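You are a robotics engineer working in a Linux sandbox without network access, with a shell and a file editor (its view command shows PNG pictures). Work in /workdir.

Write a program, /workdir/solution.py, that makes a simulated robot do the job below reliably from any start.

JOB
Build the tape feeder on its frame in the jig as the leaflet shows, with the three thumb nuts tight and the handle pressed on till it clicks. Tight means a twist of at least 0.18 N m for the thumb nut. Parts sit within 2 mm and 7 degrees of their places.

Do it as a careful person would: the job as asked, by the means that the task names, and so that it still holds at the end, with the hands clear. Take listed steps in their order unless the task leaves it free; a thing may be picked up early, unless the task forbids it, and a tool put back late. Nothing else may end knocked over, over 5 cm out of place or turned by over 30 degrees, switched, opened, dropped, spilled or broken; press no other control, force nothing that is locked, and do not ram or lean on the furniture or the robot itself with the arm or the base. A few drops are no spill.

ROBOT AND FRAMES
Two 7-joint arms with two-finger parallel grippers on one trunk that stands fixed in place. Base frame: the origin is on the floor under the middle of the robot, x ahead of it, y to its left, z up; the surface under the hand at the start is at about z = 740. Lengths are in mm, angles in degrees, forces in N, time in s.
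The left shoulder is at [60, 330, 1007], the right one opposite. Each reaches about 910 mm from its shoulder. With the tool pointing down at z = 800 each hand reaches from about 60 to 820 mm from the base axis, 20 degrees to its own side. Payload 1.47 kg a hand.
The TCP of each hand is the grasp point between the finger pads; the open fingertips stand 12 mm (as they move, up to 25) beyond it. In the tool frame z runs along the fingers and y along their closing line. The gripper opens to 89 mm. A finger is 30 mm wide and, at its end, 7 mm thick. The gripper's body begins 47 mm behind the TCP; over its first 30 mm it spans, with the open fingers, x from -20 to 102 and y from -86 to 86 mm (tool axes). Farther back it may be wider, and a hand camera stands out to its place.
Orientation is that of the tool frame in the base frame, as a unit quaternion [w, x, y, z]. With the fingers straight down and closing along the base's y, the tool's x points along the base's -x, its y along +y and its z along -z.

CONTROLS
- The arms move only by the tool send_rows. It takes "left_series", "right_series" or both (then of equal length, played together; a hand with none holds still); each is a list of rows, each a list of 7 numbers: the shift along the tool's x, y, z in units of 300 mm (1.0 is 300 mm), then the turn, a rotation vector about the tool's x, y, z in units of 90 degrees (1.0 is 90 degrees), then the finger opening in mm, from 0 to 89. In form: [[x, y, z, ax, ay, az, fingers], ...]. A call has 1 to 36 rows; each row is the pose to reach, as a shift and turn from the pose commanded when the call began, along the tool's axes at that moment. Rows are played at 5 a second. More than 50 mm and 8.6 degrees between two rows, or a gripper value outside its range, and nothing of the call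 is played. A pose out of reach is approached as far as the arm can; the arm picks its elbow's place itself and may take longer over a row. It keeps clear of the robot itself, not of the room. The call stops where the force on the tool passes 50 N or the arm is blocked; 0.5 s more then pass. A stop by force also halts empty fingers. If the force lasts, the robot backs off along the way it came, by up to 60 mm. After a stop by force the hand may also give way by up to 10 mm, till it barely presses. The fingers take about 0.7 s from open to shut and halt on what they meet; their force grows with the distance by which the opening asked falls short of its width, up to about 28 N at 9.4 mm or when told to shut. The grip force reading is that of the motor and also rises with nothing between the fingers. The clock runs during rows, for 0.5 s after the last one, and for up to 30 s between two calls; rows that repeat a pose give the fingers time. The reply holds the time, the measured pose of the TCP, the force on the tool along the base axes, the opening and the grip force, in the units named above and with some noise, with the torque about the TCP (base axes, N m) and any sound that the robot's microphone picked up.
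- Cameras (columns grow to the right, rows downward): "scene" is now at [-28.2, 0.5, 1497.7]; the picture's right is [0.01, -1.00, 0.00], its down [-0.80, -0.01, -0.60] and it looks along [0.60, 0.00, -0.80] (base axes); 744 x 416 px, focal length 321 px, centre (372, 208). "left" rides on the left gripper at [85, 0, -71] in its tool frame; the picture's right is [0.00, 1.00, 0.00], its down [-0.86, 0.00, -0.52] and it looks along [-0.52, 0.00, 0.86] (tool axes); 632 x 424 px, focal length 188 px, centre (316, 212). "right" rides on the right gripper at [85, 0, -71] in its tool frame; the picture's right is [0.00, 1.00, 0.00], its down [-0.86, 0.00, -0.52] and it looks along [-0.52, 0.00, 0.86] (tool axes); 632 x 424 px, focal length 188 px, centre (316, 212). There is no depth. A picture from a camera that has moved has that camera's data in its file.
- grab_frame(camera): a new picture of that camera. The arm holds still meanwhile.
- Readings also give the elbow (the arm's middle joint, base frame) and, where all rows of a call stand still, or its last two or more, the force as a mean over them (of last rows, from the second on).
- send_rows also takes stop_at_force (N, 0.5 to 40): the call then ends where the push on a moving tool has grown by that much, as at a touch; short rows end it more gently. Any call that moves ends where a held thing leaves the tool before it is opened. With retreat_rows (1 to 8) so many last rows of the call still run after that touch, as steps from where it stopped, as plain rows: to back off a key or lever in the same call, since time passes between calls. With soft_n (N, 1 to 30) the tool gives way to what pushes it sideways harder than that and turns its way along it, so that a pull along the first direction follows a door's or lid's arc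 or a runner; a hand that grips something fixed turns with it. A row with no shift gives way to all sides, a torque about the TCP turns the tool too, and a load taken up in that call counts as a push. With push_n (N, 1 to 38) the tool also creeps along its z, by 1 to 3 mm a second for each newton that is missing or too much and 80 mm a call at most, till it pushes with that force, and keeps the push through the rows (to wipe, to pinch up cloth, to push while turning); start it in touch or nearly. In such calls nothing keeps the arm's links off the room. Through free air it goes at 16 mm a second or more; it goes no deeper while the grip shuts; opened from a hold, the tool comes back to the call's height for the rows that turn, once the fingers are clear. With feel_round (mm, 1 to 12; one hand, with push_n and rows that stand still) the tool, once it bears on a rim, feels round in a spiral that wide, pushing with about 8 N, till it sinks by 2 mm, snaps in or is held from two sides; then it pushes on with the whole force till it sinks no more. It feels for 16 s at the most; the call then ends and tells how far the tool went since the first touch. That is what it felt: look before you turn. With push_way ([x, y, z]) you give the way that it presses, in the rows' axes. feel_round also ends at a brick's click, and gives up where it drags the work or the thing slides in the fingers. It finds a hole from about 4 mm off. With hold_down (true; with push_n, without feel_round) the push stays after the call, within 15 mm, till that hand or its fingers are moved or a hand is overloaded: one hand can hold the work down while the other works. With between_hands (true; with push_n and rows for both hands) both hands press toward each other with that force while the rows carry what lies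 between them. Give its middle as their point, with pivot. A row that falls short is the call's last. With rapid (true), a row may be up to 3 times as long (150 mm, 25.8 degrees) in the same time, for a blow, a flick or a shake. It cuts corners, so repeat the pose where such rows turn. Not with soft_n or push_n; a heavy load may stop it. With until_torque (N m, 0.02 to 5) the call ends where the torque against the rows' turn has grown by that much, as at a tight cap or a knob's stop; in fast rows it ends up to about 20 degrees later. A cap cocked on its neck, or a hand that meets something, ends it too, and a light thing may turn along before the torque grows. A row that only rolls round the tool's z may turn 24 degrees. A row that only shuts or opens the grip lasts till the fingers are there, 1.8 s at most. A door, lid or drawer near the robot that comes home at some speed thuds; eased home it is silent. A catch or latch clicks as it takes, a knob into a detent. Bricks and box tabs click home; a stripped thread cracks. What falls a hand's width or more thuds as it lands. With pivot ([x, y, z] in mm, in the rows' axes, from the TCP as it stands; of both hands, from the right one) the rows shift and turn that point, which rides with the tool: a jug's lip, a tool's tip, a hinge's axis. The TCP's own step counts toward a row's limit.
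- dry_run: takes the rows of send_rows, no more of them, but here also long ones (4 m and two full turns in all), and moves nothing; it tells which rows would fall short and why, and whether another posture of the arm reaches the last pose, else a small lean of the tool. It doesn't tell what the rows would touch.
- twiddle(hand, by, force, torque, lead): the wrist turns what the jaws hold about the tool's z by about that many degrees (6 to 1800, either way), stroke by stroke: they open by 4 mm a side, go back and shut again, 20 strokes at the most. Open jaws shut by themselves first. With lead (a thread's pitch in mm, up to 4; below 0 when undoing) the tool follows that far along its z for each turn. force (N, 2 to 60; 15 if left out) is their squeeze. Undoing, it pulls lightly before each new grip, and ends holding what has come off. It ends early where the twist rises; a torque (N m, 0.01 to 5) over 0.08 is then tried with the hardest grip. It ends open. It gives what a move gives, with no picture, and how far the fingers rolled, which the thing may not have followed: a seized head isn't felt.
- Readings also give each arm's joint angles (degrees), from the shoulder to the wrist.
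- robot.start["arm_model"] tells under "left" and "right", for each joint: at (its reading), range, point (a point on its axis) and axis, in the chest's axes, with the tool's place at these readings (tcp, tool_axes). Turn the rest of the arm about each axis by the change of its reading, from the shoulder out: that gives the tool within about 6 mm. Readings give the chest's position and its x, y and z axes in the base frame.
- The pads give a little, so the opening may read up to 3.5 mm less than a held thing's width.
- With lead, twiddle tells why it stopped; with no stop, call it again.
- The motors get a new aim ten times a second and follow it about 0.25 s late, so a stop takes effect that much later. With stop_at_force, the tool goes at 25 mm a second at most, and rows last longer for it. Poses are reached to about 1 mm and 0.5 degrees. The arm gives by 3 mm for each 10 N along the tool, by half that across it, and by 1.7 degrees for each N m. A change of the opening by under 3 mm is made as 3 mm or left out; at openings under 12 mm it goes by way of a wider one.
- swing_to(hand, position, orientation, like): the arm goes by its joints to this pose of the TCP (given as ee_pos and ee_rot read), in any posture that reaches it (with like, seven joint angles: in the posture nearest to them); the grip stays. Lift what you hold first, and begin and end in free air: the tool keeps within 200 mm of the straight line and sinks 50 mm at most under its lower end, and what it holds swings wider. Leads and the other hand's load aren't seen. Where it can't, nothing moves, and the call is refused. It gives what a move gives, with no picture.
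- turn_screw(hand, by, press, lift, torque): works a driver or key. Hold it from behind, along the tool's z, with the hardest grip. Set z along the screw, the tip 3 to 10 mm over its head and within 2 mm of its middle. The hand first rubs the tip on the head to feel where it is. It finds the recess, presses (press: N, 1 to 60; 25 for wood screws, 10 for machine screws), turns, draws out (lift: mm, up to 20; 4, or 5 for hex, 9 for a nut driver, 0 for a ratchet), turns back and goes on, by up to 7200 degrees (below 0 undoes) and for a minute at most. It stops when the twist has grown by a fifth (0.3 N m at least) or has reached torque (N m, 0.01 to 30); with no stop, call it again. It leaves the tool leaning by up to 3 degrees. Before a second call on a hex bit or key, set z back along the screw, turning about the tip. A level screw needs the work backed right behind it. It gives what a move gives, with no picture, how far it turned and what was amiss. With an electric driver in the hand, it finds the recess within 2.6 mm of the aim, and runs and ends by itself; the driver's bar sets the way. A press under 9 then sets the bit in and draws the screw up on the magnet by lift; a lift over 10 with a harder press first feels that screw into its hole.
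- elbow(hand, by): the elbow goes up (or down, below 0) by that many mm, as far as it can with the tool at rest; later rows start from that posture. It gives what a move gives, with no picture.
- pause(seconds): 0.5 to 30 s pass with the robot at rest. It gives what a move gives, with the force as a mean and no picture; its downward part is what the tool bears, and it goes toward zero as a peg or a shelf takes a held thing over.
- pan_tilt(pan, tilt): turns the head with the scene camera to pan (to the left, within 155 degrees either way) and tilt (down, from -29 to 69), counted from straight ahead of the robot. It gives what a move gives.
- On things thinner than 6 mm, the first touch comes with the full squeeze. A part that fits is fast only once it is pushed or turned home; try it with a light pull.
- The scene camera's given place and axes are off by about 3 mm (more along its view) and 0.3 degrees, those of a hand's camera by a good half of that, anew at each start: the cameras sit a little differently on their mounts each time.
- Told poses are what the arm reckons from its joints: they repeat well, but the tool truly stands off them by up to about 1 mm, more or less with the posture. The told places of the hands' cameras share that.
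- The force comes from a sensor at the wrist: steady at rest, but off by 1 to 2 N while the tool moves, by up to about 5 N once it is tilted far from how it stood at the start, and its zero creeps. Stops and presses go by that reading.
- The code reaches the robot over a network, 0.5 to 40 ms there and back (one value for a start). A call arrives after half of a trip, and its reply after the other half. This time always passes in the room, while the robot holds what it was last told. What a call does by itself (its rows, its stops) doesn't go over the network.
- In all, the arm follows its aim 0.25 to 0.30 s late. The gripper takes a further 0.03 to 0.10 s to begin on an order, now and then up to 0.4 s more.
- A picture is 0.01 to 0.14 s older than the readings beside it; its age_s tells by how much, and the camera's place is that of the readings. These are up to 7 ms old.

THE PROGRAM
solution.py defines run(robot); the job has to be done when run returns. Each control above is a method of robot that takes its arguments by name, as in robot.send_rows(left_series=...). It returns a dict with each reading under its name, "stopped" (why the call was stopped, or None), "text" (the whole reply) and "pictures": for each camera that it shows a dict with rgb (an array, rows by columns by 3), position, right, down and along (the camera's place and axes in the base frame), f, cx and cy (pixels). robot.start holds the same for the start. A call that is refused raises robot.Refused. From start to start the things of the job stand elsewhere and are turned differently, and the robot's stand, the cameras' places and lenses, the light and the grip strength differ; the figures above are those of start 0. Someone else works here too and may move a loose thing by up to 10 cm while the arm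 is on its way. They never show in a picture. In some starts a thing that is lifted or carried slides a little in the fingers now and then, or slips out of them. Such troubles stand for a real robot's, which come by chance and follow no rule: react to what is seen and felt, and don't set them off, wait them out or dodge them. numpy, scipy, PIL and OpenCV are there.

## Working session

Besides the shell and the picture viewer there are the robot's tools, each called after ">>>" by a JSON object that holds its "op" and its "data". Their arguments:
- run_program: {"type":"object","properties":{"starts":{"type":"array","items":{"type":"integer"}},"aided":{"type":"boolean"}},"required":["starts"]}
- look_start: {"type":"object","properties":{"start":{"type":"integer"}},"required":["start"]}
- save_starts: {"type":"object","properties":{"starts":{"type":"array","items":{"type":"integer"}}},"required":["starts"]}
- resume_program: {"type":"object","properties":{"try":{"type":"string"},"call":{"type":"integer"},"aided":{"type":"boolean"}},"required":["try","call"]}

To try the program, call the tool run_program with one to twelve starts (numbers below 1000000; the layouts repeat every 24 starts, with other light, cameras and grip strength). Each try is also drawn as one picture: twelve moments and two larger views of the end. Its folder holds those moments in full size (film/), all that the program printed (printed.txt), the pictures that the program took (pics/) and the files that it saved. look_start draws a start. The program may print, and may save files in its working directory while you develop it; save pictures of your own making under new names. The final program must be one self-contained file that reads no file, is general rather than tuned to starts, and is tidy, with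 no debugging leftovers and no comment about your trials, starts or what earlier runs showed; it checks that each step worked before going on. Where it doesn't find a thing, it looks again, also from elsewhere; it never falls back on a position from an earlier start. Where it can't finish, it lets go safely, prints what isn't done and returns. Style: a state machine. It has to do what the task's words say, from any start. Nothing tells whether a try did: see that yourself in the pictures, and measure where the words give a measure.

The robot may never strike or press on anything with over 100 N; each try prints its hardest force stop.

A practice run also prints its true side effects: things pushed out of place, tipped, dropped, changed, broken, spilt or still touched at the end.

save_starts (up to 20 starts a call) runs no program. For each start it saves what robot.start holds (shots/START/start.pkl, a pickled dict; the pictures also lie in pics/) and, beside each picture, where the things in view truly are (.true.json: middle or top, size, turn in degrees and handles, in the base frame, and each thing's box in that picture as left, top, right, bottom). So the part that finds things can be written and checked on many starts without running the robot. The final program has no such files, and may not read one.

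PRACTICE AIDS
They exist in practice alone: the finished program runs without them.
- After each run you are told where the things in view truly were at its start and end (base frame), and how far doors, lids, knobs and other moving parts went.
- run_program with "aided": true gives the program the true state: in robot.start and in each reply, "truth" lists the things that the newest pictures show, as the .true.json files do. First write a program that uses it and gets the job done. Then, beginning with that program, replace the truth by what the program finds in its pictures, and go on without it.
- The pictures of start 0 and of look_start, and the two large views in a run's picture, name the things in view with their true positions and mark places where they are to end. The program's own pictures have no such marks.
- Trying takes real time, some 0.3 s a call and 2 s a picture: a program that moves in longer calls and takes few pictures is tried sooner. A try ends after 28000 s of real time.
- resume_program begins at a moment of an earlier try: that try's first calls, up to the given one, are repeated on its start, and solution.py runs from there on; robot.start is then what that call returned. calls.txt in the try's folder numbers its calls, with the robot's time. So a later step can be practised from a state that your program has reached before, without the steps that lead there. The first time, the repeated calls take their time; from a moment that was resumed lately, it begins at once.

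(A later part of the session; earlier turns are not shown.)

>>> {"op": "run_program", "data": {"starts": [110,134,94,95,96,97]}}

```text
start 110: the program ran to its end; ended at 894 s after 573 calls; force stops 0; side effects: none; picture: runs/033_start110/film.png
truly, at the start (base frame, mm): white gear middle [478.0, 48.0, 751.0], turned 60.0 degrees; yellow gear middle [647.0, 457.0, 747.0], turned -78.0 degrees; sprocket wheel middle [385.0, 288.0, 745.0], turned -33.0 degrees; stepper drive middle [806.0, 426.0, 751.0], turned 58.0 degrees; feeder control card middle [627.0, 581.0, 746.0], turned -64.0 degrees; guide roller middle [631.0, 337.0, 750.0], turned -20.0 degrees; guide roller middle [781.0, 300.0, 750.0], turned -108.0 degrees; peel wheel middle [442.0, -224.0, 749.0], turned 9.0 degrees; pinch wheel middle [745.0, -137.0, 749.0], turned -29.0 degrees; latch lever middle [459.0, -63.0, 749.0], turned -93.0 degrees; feeder side cover middle [710.0, 116.0, 748.0], turned -93.0 degrees; thumb nut middle [636.0, -210.0, 747.0], turned 157.0 degrees; thumb nut middle [591.0, -290.0, 747.0], turned -61.0 degrees; thumb nut middle [565.0, -158.0, 747.0], turned -7.0 degrees; feeder handle middle [913.0, -221.0, 753.0], turned -41.0 degrees; feeder frame middle [576.0, 98.0, 766.0], turned -90.0 degrees
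truly, at the end (base frame, mm): white gear middle [561.0, 192.0, 762.0], turned 60.0 degrees; yellow gear middle [566.0, 222.0, 764.0], turned -130.0 degrees; sprocket wheel middle [591.0, 242.0, 768.0], turned -32.0 degrees; stepper drive middle [561.0, 165.0, 763.0], turned -90.0 degrees; feeder control card middle [559.0, 92.0, 763.0], turned -90.0 degrees; guide roller middle [603.0, 180.0, 762.0], turned -16.0 degrees; peel wheel middle [601.0, 32.0, 761.0], turned 28.0 degrees; latch lever middle [551.0, -15.0, 761.0], turned -90.0 degrees; feeder side cover middle [576.0, 118.0, 782.0], turned -90.0 degrees; thumb nut middle [577.0, -24.0, 784.0], turned 143.0 degrees; thumb nut middle [608.0, 80.0, 784.0], turned -65.0 degrees; thumb nut middle [544.0, 260.0, 784.0], turned -21.0 degrees; feeder handle middle [602.0, -57.0, 765.0], turned 90.0 degrees
white gear fitted
yellow gear fitted
sprocket wheel fitted
stepper drive fitted
control card fitted
guide roller fitted
guide roller fitted
latch lever fitted
pinch wheel fitted
peel wheel fitted
side cover fitted
thumb nut fitted
thumb nut fitted
thumb nut fitted
handle fitted
done

start 134: the program ran to its end; ended at 894 s after 579 calls; force stops 0; side effects: none; picture: runs/033_start134/film.png
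truly, at the start (base frame, mm): white gear middle [478.0, 48.0, 751.0], turned 60.0 degrees; yellow gear middle [647.0, 457.0, 747.0], turned -78.0 degrees; sprocket wheel middle [385.0, 288.0, 745.0], turned -33.0 degrees; stepper drive middle [806.0, 426.0, 751.0], turned 58.0 degrees; feeder control card middle [627.0, 581.0, 746.0], turned -64.0 degrees; guide roller middle [631.0, 337.0, 750.0], turned -20.0 degrees; guide roller middle [781.0, 300.0, 750.0], turned -108.0 degrees; peel wheel middle [442.0, -224.0, 749.0], turned 9.0 degrees; pinch wheel middle [745.0, -137.0, 749.0], turned -29.0 degrees; latch lever middle [459.0, -63.0, 749.0], turned -93.0 degrees; feeder side cover middle [710.0, 116.0, 748.0], turned -93.0 degrees; thumb nut middle [636.0, -210.0, 747.0], turned 157.0 degrees; thumb nut middle [591.0, -290.0, 747.0], turned -61.0 degrees; thumb nut middle [565.0, -158.0, 747.0], turned -7.0 degrees; feeder handle middle [913.0, -221.0, 753.0], turned -41.0 degrees; feeder frame middle [576.0, 98.0, 766.0], turned -90.0 degrees
truly, at the end (base frame, mm): white gear middle [561.0, 192.0, 762.0], turned 60.0 degrees; yellow gear middle [566.0, 221.0, 764.0], turned -127.0 degrees; sprocket wheel middle [591.0, 242.0, 768.0], turned -33.0 degrees; stepper drive middle [561.0, 165.0, 763.0], turned -90.0 degrees; feeder control card middle [559.0, 92.0, 763.0], turned -90.0 degrees; guide roller middle [603.0, 180.0, 762.0], turned -20.0 degrees; peel wheel middle [601.0, 32.0, 761.0], turned 33.0 degrees; pinch wheel middle [601.0, 3.0, 761.0], turned -23.0 degrees; latch lever middle [551.0, -15.0, 761.0], turned -90.0 degrees; feeder side cover middle [576.0, 119.0, 782.0], turned -90.0 degrees; thumb nut middle [577.0, -24.0, 784.0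], turned 146.0 degrees; thumb nut middle [608.0, 80.0, 784.0], turned -89.0 degrees; thumb nut middle [544.0, 260.0, 784.0], turned -25.0 degrees; feeder handle middle [602.0, -57.0, 765.0], turned 90.0 degrees
white gear fitted
yellow gear fitted
sprocket wheel fitted
stepper drive fitted
control card fitted
guide roller fitted
guide roller fitted
latch lever fitted
pinch wheel fitted
peel wheel fitted
side cover fitted
thumb nut fitted
thumb nut fitted
thumb nut fitted
handle fitted
done

start 94: the program ran to its end; ended at 859 s after 553 calls; force stops 0; side effects: none; picture: runs/033_start94/film.png
truly, at the start (base frame, mm): white gear middle [795.0, 344.0, 751.0], turned -157.0 degrees; yellow gear middle [451.0, 127.0, 747.0], turned -104.0 degrees; sprocket wheel middle [753.0, 217.0, 745.0], turned 128.0 degrees; stepper drive middle [597.0, 279.0, 751.0], turned 117.0 degrees; feeder control card middle [758.0, 436.0, 746.0], turned -20.0 degrees; guide roller middle [700.0, 321.0, 750.0], turned 59.0 degrees; guide roller middle [417.0, 191.0, 750.0], turned 3.0 degrees; peel wheel middle [453.0, 38.0, 749.0], turned 109.0 degrees; pinch wheel middle [897.0, -303.0, 749.0], turned -127.0 degrees; latch lever middle [460.0, -56.0, 749.0], turned -62.0 degrees; feeder side cover middle [723.0, -38.0, 748.0], turned 90.0 degrees; thumb nut middle [644.0, -318.0, 747.0], turned -31.0 degrees; thumb nut middle [707.0, -365.0, 747.0], turned 126.0 degrees; thumb nut middle [651.0, -247.0, 747.0], turned 93.0 degrees; feeder handle middle [510.0, -366.0, 753.0], turned -92.0 degrees; feeder frame middle [576.0, -2.0, 766.0], turned -90.0 degrees
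truly, at the end (base frame, mm): white gear middle [561.0, 91.0, 762.0], turned -169.0 degrees; yellow gear middle [567.0, 121.0, 764.0], turned -106.0 degrees; sprocket wheel middle [591.0, 142.0, 768.0], turned 128.0 degrees; stepper drive middle [561.0, 64.0, 763.0], turned -90.0 degrees; feeder control card middle [559.0, -8.0, 763.0], turned -90.0 degrees; guide roller middle [603.0, 79.0, 762.0], turned 58.0 degrees; guide roller middle [605.0, 27.0, 762.0], turned 1.0 degrees; peel wheel middle [601.0, -68.0, 761.0], turned 108.0 degrees; pinch wheel middle [601.0, -98.0, 761.0], turned -97.0 degrees; latch lever middle [552.0, -115.0, 761.0], turned -90.0 degrees; feeder side cover middle [576.0, 19.0, 782.0], turned -90.0 degrees; thumb nut middle [577.0, -124.0, 784.0], turned -37.0 degrees; thumb nut middle [544.0, 160.0, 784.0], turned 110.0 degrees; thumb nut middle [608.0, -20.0, 784.0], turned 76.0 degrees; feeder handle middle [601.0, -157.0, 765.0], turned -90.0 degrees
white gear fitted
yellow gear fitted
sprocket wheel fitted
stepper drive fitted
control card fitted
guide roller fitted
guide roller fitted
latch lever fitted
pinch wheel fitted
peel wheel fitted
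side cover fitted
thumb nut fitted
thumb nut fitted
thumb nut fitted
handle fitted
done

start 95: the program ran to its end; ended at 829 s after 546 calls; force stops 0; side effects: none; picture: runs/033_start95/film.png
truly, at the start (base frame, mm): white gear middle [760.0, 148.0, 751.0], turned -134.0 degrees; yellow gear middle [755.0, 232.0, 747.0], turned -96.0 degrees; sprocket wheel middle [539.0, 160.0, 745.0], turned 3.0 degrees; stepper drive middle [497.0, 54.0, 751.0], turned 145.0 degrees; feeder control card middle [866.0, 309.0, 746.0], turned 92.0 degrees; guide roller middle [525.0, -124.0, 750.0], turned 44.0 degrees; guide roller middle [714.0, 321.0, 750.0], turned 172.0 degrees; peel wheel middle [451.0, -381.0, 749.0], turned 92.0 degrees; pinch wheel middle [459.0, -213.0, 749.0], turned -165.0 degrees; latch lever middle [723.0, -433.0, 749.0], turned -3.0 degrees; feeder side cover middle [777.0, -68.0, 748.0], turned -100.0 degrees; thumb nut middle [752.0, -344.0, 747.0], turned 124.0 degrees; thumb nut middle [621.0, -419.0, 747.0], turned -179.0 degrees; thumb nut middle [543.0, -507.0, 747.0], turned -108.0 degrees; feeder handle middle [609.0, -339.0, 753.0], turned 168.0 degrees; feeder frame middle [626.0, -102.0, 766.0], turned -90.0 degrees
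truly, at the end (base frame, mm): white gear middle [611.0, -9.0, 762.0], turned -133.0 degrees; yellow gear middle [616.0, 21.0, 764.0], turned -126.0 degrees; sprocket wheel middle [640.0, 42.0, 768.0], turned 4.0 degrees; stepper drive middle [611.0, -36.0, 763.0], turned -89.0 degrees; feeder control card middle [609.0, -108.0, 763.0], turned -90.0 degrees; guide roller middle [652.0, -20.0, 762.0], turned 167.0 degrees; peel wheel middle [651.0, -168.0, 761.0], turned 139.0 degrees; pinch wheel middle [651.0, -198.0, 761.0], turned -159.0 degrees; latch lever middle [602.0, -215.0, 761.0], turned -90.0 degrees; feeder side cover middle [626.0, -82.0, 782.0], turned -90.0 degrees; thumb nut middle [658.0, -120.0, 784.0], turned 107.0 degrees; thumb nut middle [594.0, 59.0, 784.0], turned 166.0 degrees; thumb nut middle [627.0, -225.0, 784.0], turned -111.0 degrees; feeder handle middle [652.0, -257.0, 765.0], turned -90.0 degrees
white gear fitted
yellow gear fitted
sprocket wheel fitted
stepper drive fitted
control card fitted
guide roller fitted
guide roller fitted
latch lever fitted
pinch wheel fitted
peel wheel fitted
side cover fitted
thumb nut fitted
thumb nut fitted
thumb nut fitted
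handle fitted
done

start 96: the program ran to its end; ended at 814 s after 545 calls; force stops 0; side effects: none; picture: runs/033_start96/film.png
truly, at the start (base frame, mm): white gear middle [741.0, 450.0, 751.0], turned 120.0 degrees; yellow gear middle [586.0, 223.0, 747.0], turned -114.0 degrees; sprocket wheel middle [726.0, 193.0, 745.0], turned -100.0 degrees; stepper drive middle [640.0, 503.0, 751.0], turned 125.0 degrees; feeder control card middle [345.0, 104.0, 746.0], turned -87.0 degrees; guide roller middle [654.0, 237.0, 750.0], turned 93.0 degrees; guide roller middle [511.0, 222.0, 750.0], turned -21.0 degrees; peel wheel middle [743.0, -240.0, 749.0], turned 21.0 degrees; pinch wheel middle [611.0, -372.0, 749.0], turned -141.0 degrees; latch lever middle [551.0, -466.0, 749.0], turned 146.0 degrees; feeder side cover middle [703.0, -25.0, 748.0], turned -87.0 degrees; thumb nut middle [430.0, -189.0, 747.0], turned 51.0 degrees; thumb nut middle [390.0, -50.0, 747.0], turned -39.0 degrees; thumb nut middle [573.0, -278.0, 747.0], turned -10.0 degrees; feeder handle middle [563.0, -230.0, 753.0], turned -4.0 degrees; feeder frame middle [576.0, -2.0, 766.0], turned -90.0 degrees
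truly, at the end (base frame, mm): white gear middle [562.0, 91.0, 762.0], turned 122.0 degrees; yellow gear middle [567.0, 121.0, 764.0], turned -132.0 degrees; sprocket wheel middle [591.0, 142.0, 768.0], turned -100.0 degrees; stepper drive middle [562.0, 64.0, 763.0], turned -90.0 degrees; feeder control card middle [560.0, -8.0, 763.0], turned -90.0 degrees; guide roller middle [605.0, 28.0, 762.0], turned 95.0 degrees; guide roller middle [603.0, 80.0, 762.0], turned -14.0 degrees; peel wheel middle [601.0, -68.0, 761.0], turned 43.0 degrees; pinch wheel middle [601.0, -98.0, 761.0], turned -136.0 degrees; latch lever middle [551.0, -115.0, 761.0], turned -90.0 degrees; feeder side cover middle [576.0, 18.0, 782.0], turned -90.0 degrees; thumb nut middle [608.0, -20.0, 784.0], turned 31.0 degrees; thumb nut middle [544.0, 160.0, 784.0], turned -55.0 degrees; thumb nut middle [577.0, -124.0, 784.0], turned -15.0 degrees; feeder handle middle [601.0, -157.0, 765.0], turned 90.0 degrees
white gear fitted
yellow gear fitted
sprocket wheel fitted
CARRY: the left arm did not get through: stopped in row 4 (left hand): the held thing left the tool; the commanded pose is now the measured one
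stepper drive fitted
control card fitted
guide roller fitted
guide roller fitted
latch lever fitted
pinch wheel fitted
peel wheel fitted
side cover fitted
thumb nut fitted
thumb nut fitted
thumb nut fitted
handle fitted
done

start 97: the program ran to its end; ended at 1002 s after 614 calls; force stops 0; side effects: none; picture: runs/033_start97/film.png
truly, at the start (base frame, mm): white gear middle [480.0, 196.0, 751.0], turned -111.0 degrees; yellow gear middle [751.0, 309.0, 747.0], turned -25.0 degrees; sprocket wheel middle [777.0, 184.0, 745.0], turned -163.0 degrees; stepper drive middle [645.0, 233.0, 751.0], turned -84.0 degrees; feeder control card middle [646.0, 313.0, 746.0], turned -174.0 degrees; guide roller middle [807.0, 339.0, 750.0], turned -27.0 degrees; guide roller middle [584.0, 170.0, 750.0], turned -8.0 degrees; peel wheel middle [783.0, -394.0, 749.0], turned -95.0 degrees; pinch wheel middle [660.0, -366.0, 749.0], turned 46.0 degrees; latch lever middle [687.0, -519.0, 749.0], turned -143.0 degrees; feeder side cover middle [813.0, -39.0, 748.0], turned 92.0 degrees; thumb nut middle [707.0, 11.0, 747.0], turned -163.0 degrees; thumb nut middle [507.0, -166.0, 747.0], turned -25.0 degrees; thumb nut middle [395.0, -331.0, 747.0], turned 57.0 degrees; feeder handle middle [713.0, -68.0, 753.0], turned 66.0 degrees; feeder frame middle [626.0, -52.0, 766.0], turned -90.0 degrees
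truly, at the end (base frame, mm): white gear middle [611.0, 41.0, 762.0], turned -109.0 degrees; yellow gear middle [616.0, 71.0, 764.0], turned -57.0 degrees; sprocket wheel middle [641.0, 92.0, 768.0], turned -159.0 degrees; stepper drive middle [611.0, 14.0, 763.0], turned -90.0 degrees; feeder control card middle [609.0, -58.0, 763.0], turned -90.0 degrees; guide roller middle [652.0, 30.0, 762.0], turned -14.0 degrees; peel wheel middle [651.0, -118.0, 761.0], turned -74.0 degrees; pinch wheel middle [651.0, -148.0, 761.0], turned 45.0 degrees; latch lever middle [601.0, -165.0, 761.0], turned -91.0 degrees; feeder side cover middle [626.0, -31.0, 782.0], turned -90.0 degrees; thumb nut middle [627.0, -174.0, 784.0], turned -163.0 degrees; thumb nut middle [594.0, 110.0, 784.0], turned -35.0 degrees; thumb nut middle [658.0, -70.0, 784.0], turned 50.0 degrees; feeder handle middle [652.0, -207.0, 765.0], turned 90.0 degrees
white gear fitted
yellow gear fitted
sprocket wheel fitted
stepper drive fitted
control card fitted
guide roller fitted
guide roller fitted
latch lever fitted
pinch wheel fitted
peel wheel fitted
side cover fitted
thumb nut fitted
thumb nut fitted
thumb nut fitted
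handle fitted
done
```

View /workdir/runs/033_start97/film.png

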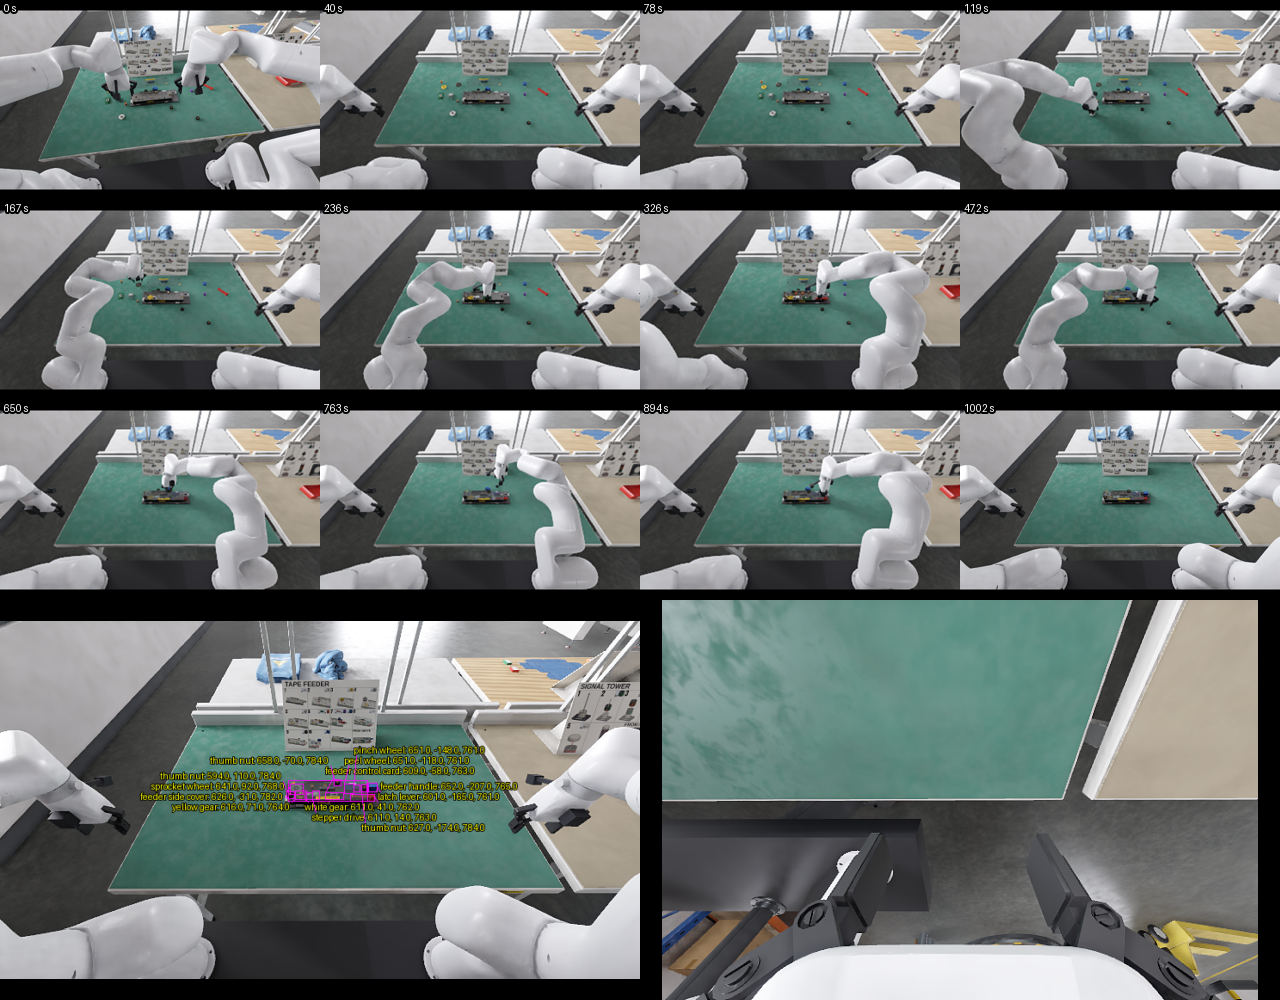

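```bash
cd /workdir && cat src/00_head.py src/10_models.py
```

```text
"""Builds the tape feeder on its frame, in the order of the leaflet.

Lengths are in mm, angles in degrees, forces in N. A pose is a 4 x 4 matrix. A stance is a hand's
[x, y, z, yaw, tilt, roll]: its TCP, its turn about the vertical, its lean about the closing line,
and the slope of that line.
The hand's own axes have z up along the fingers, y along the closing line and the camera at -x.
"""
import itertools
import math
from contextlib import suppress
from dataclasses import dataclass, replace
from enum import Enum, auto
from functools import cache, cached_property, partial

import cv2
import numpy as np
from scipy.optimize import least_squares
from scipy.spatial import ConvexHull
from scipy.spatial.transform import Rotation

BENCH_Z = 740.0


# ---------------------------------------------------------------- geometry

def pose_of(x, y, z, yaw=0.0, tilt=0.0, roll=0.0):
    (c, s), (ct, st), (cr, sr) = ((math.cos(a), math.sin(a)) for a in map(math.radians, (yaw, tilt, roll)))
    return np.array([[c * ct - s * sr * st, -s * cr, c * st + s * sr * ct, x],
                     [s * ct + c * sr * st, c * cr, s * st - c * sr * ct, y],
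                     [-cr * st, sr, cr * ct, z], [0, 0, 0, 1]])


def twist(values):
    """The pose of a shift (three values) and a rotation vector (three more)."""
    pose = np.eye(4)
    pose[:3, :3] = cv2.Rodrigues(np.radians(np.asarray(values[3:], float)))[0]
    pose[:3, 3] = values[:3]
    return pose


def twist_of(pose):
    return np.r_[pose[:3, 3], Rotation.from_matrix(pose[:3, :3]).as_rotvec(degrees=True)]


def inverse(pose):
    return np.linalg.inv(pose)


def apply(pose, points):
    return np.asarray(points, float) @ pose[:3, :3].T + pose[:3, 3]


def yaw_of(pose):
    return math.degrees(math.atan2(-pose[0, 1], pose[1, 1]))


def tilt_and_roll(pose):
    return np.degrees([math.atan2(-pose[2, 0], pose[2, 2]), math.asin(np.clip(pose[2, 1], -1, 1))])


def lean_of(pose):
    return math.degrees(math.acos(np.clip(pose[2, 2], -1, 1)))


def wrap(angle, period=360.0):
    return (angle + period / 2) % period - period / 2


def apart(a, b):
    """The level distance between two poses."""
    return float(np.linalg.norm(a[:2, 3] - b[:2, 3]))


@dataclass
class Prism:
    """An upright convex prism; without height it is a mark on a face.

    `edges` tells which of its edges show in pictures: t(op), b(ottom), s(ides).
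    """
    outline: np.ndarray
    low: float
    high: float
    edges: str = "t"


def disc(x, y, radius, low, high, edges="t", sides=None):
    count = sides or int(np.clip(2.4 * radius, 12, 48))
    angles = np.arange(count) * 2 * np.pi / count
    reach = radius / math.cos(math.pi / count)
    corners = np.stack([x + reach * np.sin(angles), y - reach * np.cos(angles)], 1)
    return Prism(corners, low, high, edges)


def block(x, y, length, width, low, high, edges="t"):
    corners = np.array([[-1, -1], [1, -1], [1, 1], [-1, 1]]) * [length / 2, width / 2] + [x, y]
    return Prism(corners, low, high, edges)


def ring(x, y, radius, z):
    return disc(x, y, radius, z, z)


class Shape:
    """A thing made of prisms: tells its visible edges, what it hides and how near points are."""

    def __init__(self, *prisms, spacing=2.5):
        self.prisms, self.firsts = prisms, []
        planes, samples, wire = [], [], []
        for prism in prisms:
            sides = np.roll(prism.outline, -1, 0) - prism.outline
            lengths = np.linalg.norm(sides, axis=1)
            ways = np.c_[sides / lengths[:, None], np.zeros(len(sides))]
            normals = np.cross(ways, [0, 0, 1])
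            if prism.high > prism.low:
                self.firsts.append(len(planes))
                planes += [[*n, -n[:2] @ p] for n, p in zip(normals, prism.outline)]
                planes += [[0, 0, 1, -prism.high], [0, 0, -1, prism.low]]
            for i, corner in enumerate(prism.outline):
                wire += [[*(corner + f * sides[i]), z] for z in {prism.low, prism.high}
                         for f in (0, *self._spread(lengths[i], 4.0))]
                for key, z in (("t", prism.high), ("b", prism.low)):
                    if key in prism.edges:
                        samples += [[[*(corner + f * sides[i]), z], ways[i], ways[i], -ways[i]]
                                    for f in self._spread(lengths[i], spacing)]
                if "s" in prism.edges:
                    height = prism.high - prism.low
                    samples += [[[*corner, prism.low + f * height], [0, 0, 1], normals[i - 1], normals[i]]
                                for f in self._spread(height, spacing)]
        self.planes = np.array(planes, float)
        self.samples = np.array(samples, float).reshape(-1, 4, 3)
        self.wire = np.array(wire)
        self.box = self.wire.min(0), self.wire.max(0)
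        self.radius = float(np.linalg.norm(self.wire[:, :2], axis=1).max())

    @staticmethod
    def _spread(length, spacing):
        count = max(1, round(length / spacing))
        return (np.arange(count) + 0.5) / count

    @cached_property
    def all_round(self):
        """The same shape with all of its edges, for seeing it from any side."""
        return Shape(*(replace(prism, edges="tbs" if prism.high > prism.low + 3 else "tb")
                       if prism.high > prism.low + 1.5 else prism for prism in self.prisms))

    @cached_property
    def filling(self):
        """Points that fill the shape evenly."""
        points = np.random.default_rng(0).uniform(*self.box, (8000, 3))
        return points[self.distance(points) < 0]

    @cached_property
    def middle(self):
        return self.filling.mean(0)

    @cached_property
    def hull(self):
        """The faces of its hull: their normals, each divided by the face's distance from the middle."""
        planes = np.unique(ConvexHull(self.wire - self.middle).equations.round(5), axis=0)
        return planes[:, :3] / -planes[:, 3:]

    @cached_property
    def rests(self):
        """For each face of the hull, which way is up in the shape's axes once it has toppled from there."""
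        downs = self.hull
        for _ in range(12):
            downs = self.hull[(downs @ self.hull.T).argmax(1)]
        return -downs / np.linalg.norm(downs, axis=1, keepdims=True)

    def settle(self, ups):
        """Which ways end up, in the shape's axes, when it is left on the bench with those ways up."""
        return self.rests[(ups @ self.hull.T).argmin(-1)]

    @cached_property
    def aspects(self):
        """Ways to look at the shape, and for each of them some points on the edges seen and their directions."""
        sights = Rotation.random(300, 0).apply([0, 0, 1])
        seen = [np.stack(self.edges(self.middle + 200 * sight), 1) for sight in sights]
        return sights, np.array([edges[np.linspace(0, len(edges) - 1, 56).astype(int)] for edges in seen])

    @cached_property
    def usual_count(self):
        """How many points on its edges show, on the average."""
        return np.mean([len(self.edges(self.middle + 200 * sight)[0]) for sight in self.aspects[0][:40]])

    def encloses(self, points, margin):
        return ((points > self.box[0] - margin) & (points < self.box[1] + margin)).all(-1)

    def distance(self, points):
        """How far each point is outside the shape, at the least; below zero inside."""
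        depth = points @ self.planes[:, :3].T + self.planes[:, 3]
        return np.maximum.reduceat(depth, self.firsts, axis=1).min(1)

    def hides(self, points, eye):
        depth = points @ self.planes[:, :3].T + self.planes[:, 3] + 0.1
        slope = (eye - points) @ self.planes[:, :3].T
        slope[slope == 0] = 1e-9
        crossing = -depth / slope
        enter = np.maximum.reduceat(np.where(slope < 0, crossing, 0), self.firsts, axis=1)
        leave = np.minimum.reduceat(np.where(slope > 0, crossing, 1), self.firsts, axis=1)
        return (np.maximum(enter, 0) < np.minimum(leave, 1)).any(1)

    def edges(self, eye):
        """Points on the edges that show from `eye`, and the edges' directions there."""
        points, ways, before, after = self.samples.transpose(1, 0, 2)
        sight = eye - points
        outline = (sight * before).sum(1) * (sight * after).sum(1) <= 0
        points, ways = points[outline], ways[outline]
        shown = ~self.hides(points, eye)
        return points[shown], ways[shown]


@dataclass(eq=False)
class Body:
    shape: Shape
    pose: np.ndarray
    clear: bool = False

    @property
    def wire(self):
        return apply(self.pose, self.shape.wire)

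    @property
    def lowest(self):
        return float(self.wire[:, 2].min())

    @property
    def reach(self):
        """How far the body extends from its origin, seen from above, at the most."""
        return self.shape.radius + self.shape.box[1][2] * np.linalg.norm(self.pose[:2, 2])

    def hides(self, points, eye):
        back = inverse(self.pose)
        return self.shape.hides(apply(back, points), apply(back, eye))

    def gap(self, other, within=25.0):
        """The room between two bodies, as far as it is under `within`."""
        gap = within
        for one, two in ((self, other), (other, self)):
            points = apply(inverse(one.pose) @ two.pose, two.shape.wire)
            near = one.shape.encloses(points, within)
            if near.any():
                gap = min(gap, float(one.shape.distance(points[near]).min()))
        return gap


# ---------------------------------------------------------------- the feeder

@dataclass(frozen=True)
class Grip:
    """Where the fingers take a part, in the part's axes."""
    width: float
    depth: float                # the height of the fingertips over the part's base
    yaw: float = 0.0            # 0: closing along the part's y
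    x: float = 0.0
    slides: tuple = (0, -5, 5)  # where the middle of upright pads may lie, across the closing line
    cost: float = 0.0
    spare: float = 6.0          # how far the fingers open to let go


@dataclass(eq=False)
class Kind:
    name: str
    shape: Shape
    paint: str                  # the colour by which it is found ...
    patch: tuple                # ... and the x, y, z and breadth of that colour
    period: float = 0.0         # the turn after which it looks the same; 0 if it is round
    grips: tuple = ()
    least: float = 0.66         # the share of its edges that must show in a picture
    clear: bool = False
    other_paints: tuple = ()    # the colours that show when it has fallen over
    reversible: bool = False    # whether it is the same upside down

    @property
    def play(self):
        """How far its turn between flat pads is in doubt: only a long part shows it better than they set it."""
        return 1.0 if self.shape.radius > 100 else 0.05

    @property
    def least_fallen(self):
        """The score that it must reach in a search for it, however it lies."""
        return 0.6 if self.clear else 0.9

    @property
    def paints(self):
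        return {self.paint, *self.other_paints}

    @cached_property
    def painted(self):
        """Points in the coloured portion of the part."""
        x, y, z, _ = self.patch
        if self.clear:
            return np.array([[x + a, y + b, z] for a in range(-40, 41, 5) for b in (-3, 3)])
        return self.shape.filling[:40]

    def alike(self, one, two, shift, turn):
        """Whether two poses of the part are all one, to within that shift and turn."""
        change = inverse(one) @ two
        return np.linalg.norm(change[:3, 3]) < shift and lean_of(change) < turn \
            and (not self.period or abs(wrap(yaw_of(change), self.period)) < turn)


def bore(height, x=0, y=0):
    return [ring(x, y, 2.5, z) for z in (0, height)]


def wheel(radius, height, *more):
    return Shape(disc(0, 0, radius, 0, height, "tbs"), *bore(height), *more, spacing=2.0)


def gear(radius, height):
    return Shape(disc(0, 0, radius, 0, 5, "tb"), disc(0, 0, 7.7, 5, height, "s"), *bore(height))


def pin(x, y, top, shoulder=0.0, radius=2.2):
    foot = [disc(x, y, 4.5, 0, shoulder, "tbs")] if shoulder else []
    return [*foot, disc(x, y, radius, shoulder, top - 1.5, "s"), disc(x, y, radius, shoulder, top, "")]


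def standoff(x, y):
    post = disc(x, y, 4.76, 0, STANDOFF_TOP, "tbs", sides=6)
    return [post, disc(x, y, 2.5, STANDOFF_TOP, STUD_TOP - 1.5, "s"), disc(x, y, 2.5, 0, STUD_TOP, "")]


PLATE_Z = BENCH_Z + 11.7        # the frame's axes: x along it, z up from the top of its plate
STANDOFF_TOP, STUD_TOP = 21.7, 33.3
STUDS = ((-141, -32), (39, 32), (143, 1))

FRAME = Kind("frame", Shape(
    block(0, 0, 310, 102, -3.7, 0), block(176, 25, 42, 32, -3.7, 0), block(176, 24.7, 21, 4.8, 0, 14, "tbs"),
    block(3, -47.6, 296, 5, 0, 21.3, "tbs"), block(-16, 48.4, 154, 5, 0, 21.3, "tbs"),
    *pin(-72.8, -14.7, 21), *pin(-102.4, -9.5, 21, 5), *pin(-123, 15, 21, 10.5),
    *pin(-38.6, 5.3, 15), *pin(-38.6, -34.7, 15), *pin(-2, -3, 12, 4.7), *pin(56, -31, 12, 4.7),
    *pin(-61, 27, 21), *pin(-9, 29, 21), *pin(97, -25, 21), *pin(87, 25, 21), *pin(116.5, 25, 21),
    *pin(137, -17, 8, radius=1.3), *pin(137, -33, 8, radius=1.3),
    *(prism for stud in STUDS for prism in standoff(*stud)), spacing=4.0), "grey", (20.5, 0, 0, 90), 360,
    least=0.55)
JIG = Shape(
    block(20.5, 0, 371, 125, -11.7, -3.7, "tb"), block(-160, -20, 10, 30, -3.7, 1.5), block(200.5, 24.5, 7, 25, -3.7, 1.5),
    *(block(x, y, 30, 10, -3.7, 1.5) for x, y in ((-34, 56.5), (104.5, 56.5), (-88, -56.5), (102, -56.5))),
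    *(disc(x, y, 4.2, -3.7, -1) for x in (-155, 195) for y in (-53.5, 53.5)), spacing=4.0)

WHITE_GEAR = Kind("white gear", gear(21.2, 20.5), "white", (0, 0, 5, 30), 0, (Grip(14.7, 7.5),),
                  other_paints=("grey",))
YELLOW_GEAR = Kind("yellow gear", gear(22.0, 14), "yellow", (0, 0, 5, 30), 0, (Grip(14.7, 6.3),))
SPROCKET = Kind("sprocket wheel", Shape(disc(0, 0, 23.2, 0, 10), *bore(10), ring(0, 0, 5, 10), ring(0, 0, 8.85, 10)),
                "grey", (0, 0, 10, 33), grips=(Grip(46.7, 2.0),), other_paints=("yellow",))
STEPPER = Kind("stepper drive", Shape(
    *(block(0, 0, 27.7, 27.7, z, z + 2, "tb") for z in (6.3, 19)), block(0, 0, 14.2, 12, 21, 21),
    Prism(np.array([[-3, -4], [3, -4], [4, -3], [4, 3], [3, 4], [-3, 4], [-4, 3], [-4, -3]]) * 3.44, 8.3, 19, "s"),
    *(disc(6.5, y, 5.2, 0, 8) for y in (-20, 20)), *bore(8, 6.5, -20), *bore(8, 6.5, 20),
    disc(0, 0, 5.2, 0, 6.3, ""),
    spacing=2.0), "grey", (0, 0, 21, 22), 360, (Grip(27.5, 10.0, x=-6, slides=(-7.5,)), Grip(27.5, 9.0, 90, cost=1)),
    other_paints=("yellow",))
CARD = Kind("control card", Shape(
    block(0, 0, 70, 40, 0, 1.8), block(-2, 0, 26, 14, 1.8, 12.5, "tbs"), block(-2, 0, 20.6, 7.7, 12.5, 12.5),
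    block(21.9, 6.9, 11, 11, 1.8, 2.8), block(-24.6, -9, 7.9, 5.9, 1.8, 2.8), spacing=2.0),
    "white", (-2, 0, 11, 15), 360, (Grip(14.0, 3.8, x=-2, slides=(0,)), Grip(26.0, 4.5, 90, -2, cost=1.5)),
    other_paints=("grey", "deep green"))
ROLLER = Kind("guide roller", wheel(7, 20.5), "orange", (0, 0, 14, 12), grips=(Grip(14.1, 4.0),), reversible=True)
LEVER = Kind("latch lever", Shape(
    disc(-37, 0, 8, 0, 14, "tbs"), *bore(14, -37), block(-1, 0, 60, 12, 0, 14, "tb"),
    block(36.7, 0, 16, 20, 0, 18.3, "tbs"), spacing=2.0), "red", (0, 0, 12, 24), 360,
    (Grip(12.0, 4.0, x=-15, slides=(0,), spare=3.3), Grip(12.0, 3.0, x=10, slides=(0,), cost=1)), 0.62)
PEEL_WHEEL = Kind("peel wheel", wheel(18, 17, ring(0, 0, 5.9, 17), ring(0, 0, 12.9, 17)), "blue",
                  (0, 0, 14, 27), grips=(Grip(36.0, 3.5),))
PINCH_WHEEL = Kind("pinch wheel", wheel(11, 17), "purple", (0, 0, 14, 18), grips=(Grip(22.1, 3.5),),
                   reversible=True)
COVER = Kind("side cover", Shape(
    block(0, 0, 306, 100, 0, 3), block(0, 0, 60, 14, 3, 17, "tbs"), block(0, -39, 90, 12.2, 3, 3),
    Prism(np.array([[-145, 39], [-128.7, 32], [-128.7, 46]]), 3, 3), *(ring(*stud, 6.4, 3) for stud in STUDS)),
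    "yellow", (0, -39, 3, 27), 360, (Grip(14.1, 5.0, slides=(0,)), Grip(60.0, 5.0, 90, cost=1)), 0.36, True)
NUT = Kind("thumb nut", Shape(
    disc(0, 0, 12.6, 3.5, 14, "tbs"), disc(0, 0, 7, 0, 3.5, ""), ring(0, 0, 5, 14), *bore(14),
    spacing=2.0), "dark", (0, 0, 12, 21), grips=(Grip(25.6, 4.0, slides=(0,), spare=12),))
HANDLE = Kind("handle", Shape(block(0, 0, 38, 22, 0, 25.7, "tbs"), block(0, 0, 22, 5.5, 0, 0), spacing=2.0),
              "blue", (0, 0, 20, 24), 180, (Grip(22.1, 7.0, slides=(0,)), Grip(38.0, 7.0, 90, cost=1)), 0.72)


@dataclass(eq=False)
class Step:
    """A part and its seat in the frame's axes; `entry` is how far over the seat it meets its pins."""
    kind: Kind
    seat: np.ndarray
    entry: float


LEAFLET = (
    Step(WHITE_GEAR, pose_of(-72.8, -14.7, 0), 21),
    Step(YELLOW_GEAR, pose_of(-102.4, -9.5, 5), 16),
    Step(SPROCKET, pose_of(-123, 15, 10.5), 10.5),
    Step(STEPPER, pose_of(-45.3, -14.8, 0), 15),
    Step(CARD, pose_of(27, -17, 4.7), 7.3),
    Step(ROLLER, pose_of(-61, 27, 0), 21),
    Step(ROLLER, pose_of(-9, 29, 0), 21),
    Step(LEVER, pose_of(134, -25, 0), 21),
    Step(PINCH_WHEEL, pose_of(116.5, 25, 0), 21),
    Step(PEEL_WHEEL, pose_of(87, 25, 0), 21),
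    Step(COVER, pose_of(0, 0, STANDOFF_TOP), STUD_TOP - STANDOFF_TOP),
    *(Step(NUT, pose_of(*stud, STANDOFF_TOP + 3), STUD_TOP - STANDOFF_TOP - 3) for stud in STUDS),
    Step(HANDLE, pose_of(176, 24.7, 0), 14),
)


class Thing(Body):
    """A part where it is thought to be; `fallen` if it does not stand upright on the bench or its seat."""

    def __init__(self, kind, pose, fallen=False):
        super().__init__(kind.shape.all_round if fallen else kind.shape, pose, kind.clear)
        self.kind, self.fallen, self.score = kind, fallen, 0.0


# ---------------------------------------------------------------- the hand

def finger_reach(opening):
    """How far the fingertips stand beyond the TCP."""
    return float(np.interp(opening, (0, 15, 25, 35, 45, 55, 70, 89),
                           (24.5, 25.2, 25.1, 24.5, 23.4, 21.8, 18.5, 12.2)))


@cache
def hand_shape(opening, spare=0.0, whole=True):
    """The room of fingers that open by `spare` more, and of the body; if whole, with camera and wrist."""
    tip, inner = -finger_reach(opening), opening / 2
    prisms = [block(-6, 0, 60, 116, 47, 140, "")]
    for side in (-1, 1):
        for length, thickness, low, high in ((30, 6.5, 0, 42), (19, 12, 10, 42), (34, 40, 38, 47 - tip)):
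            thickness += spare / 2
            prisms.append(block(0, side * (inner + thickness / 2), length, thickness, tip + low, tip + high, ""))
    if whole:
        prisms += [block(-72, 0, 76, 56, 47, 110, ""), disc(0, 0, 55, 120, 300, "", sides=8)]
    return Shape(*prisms)
```

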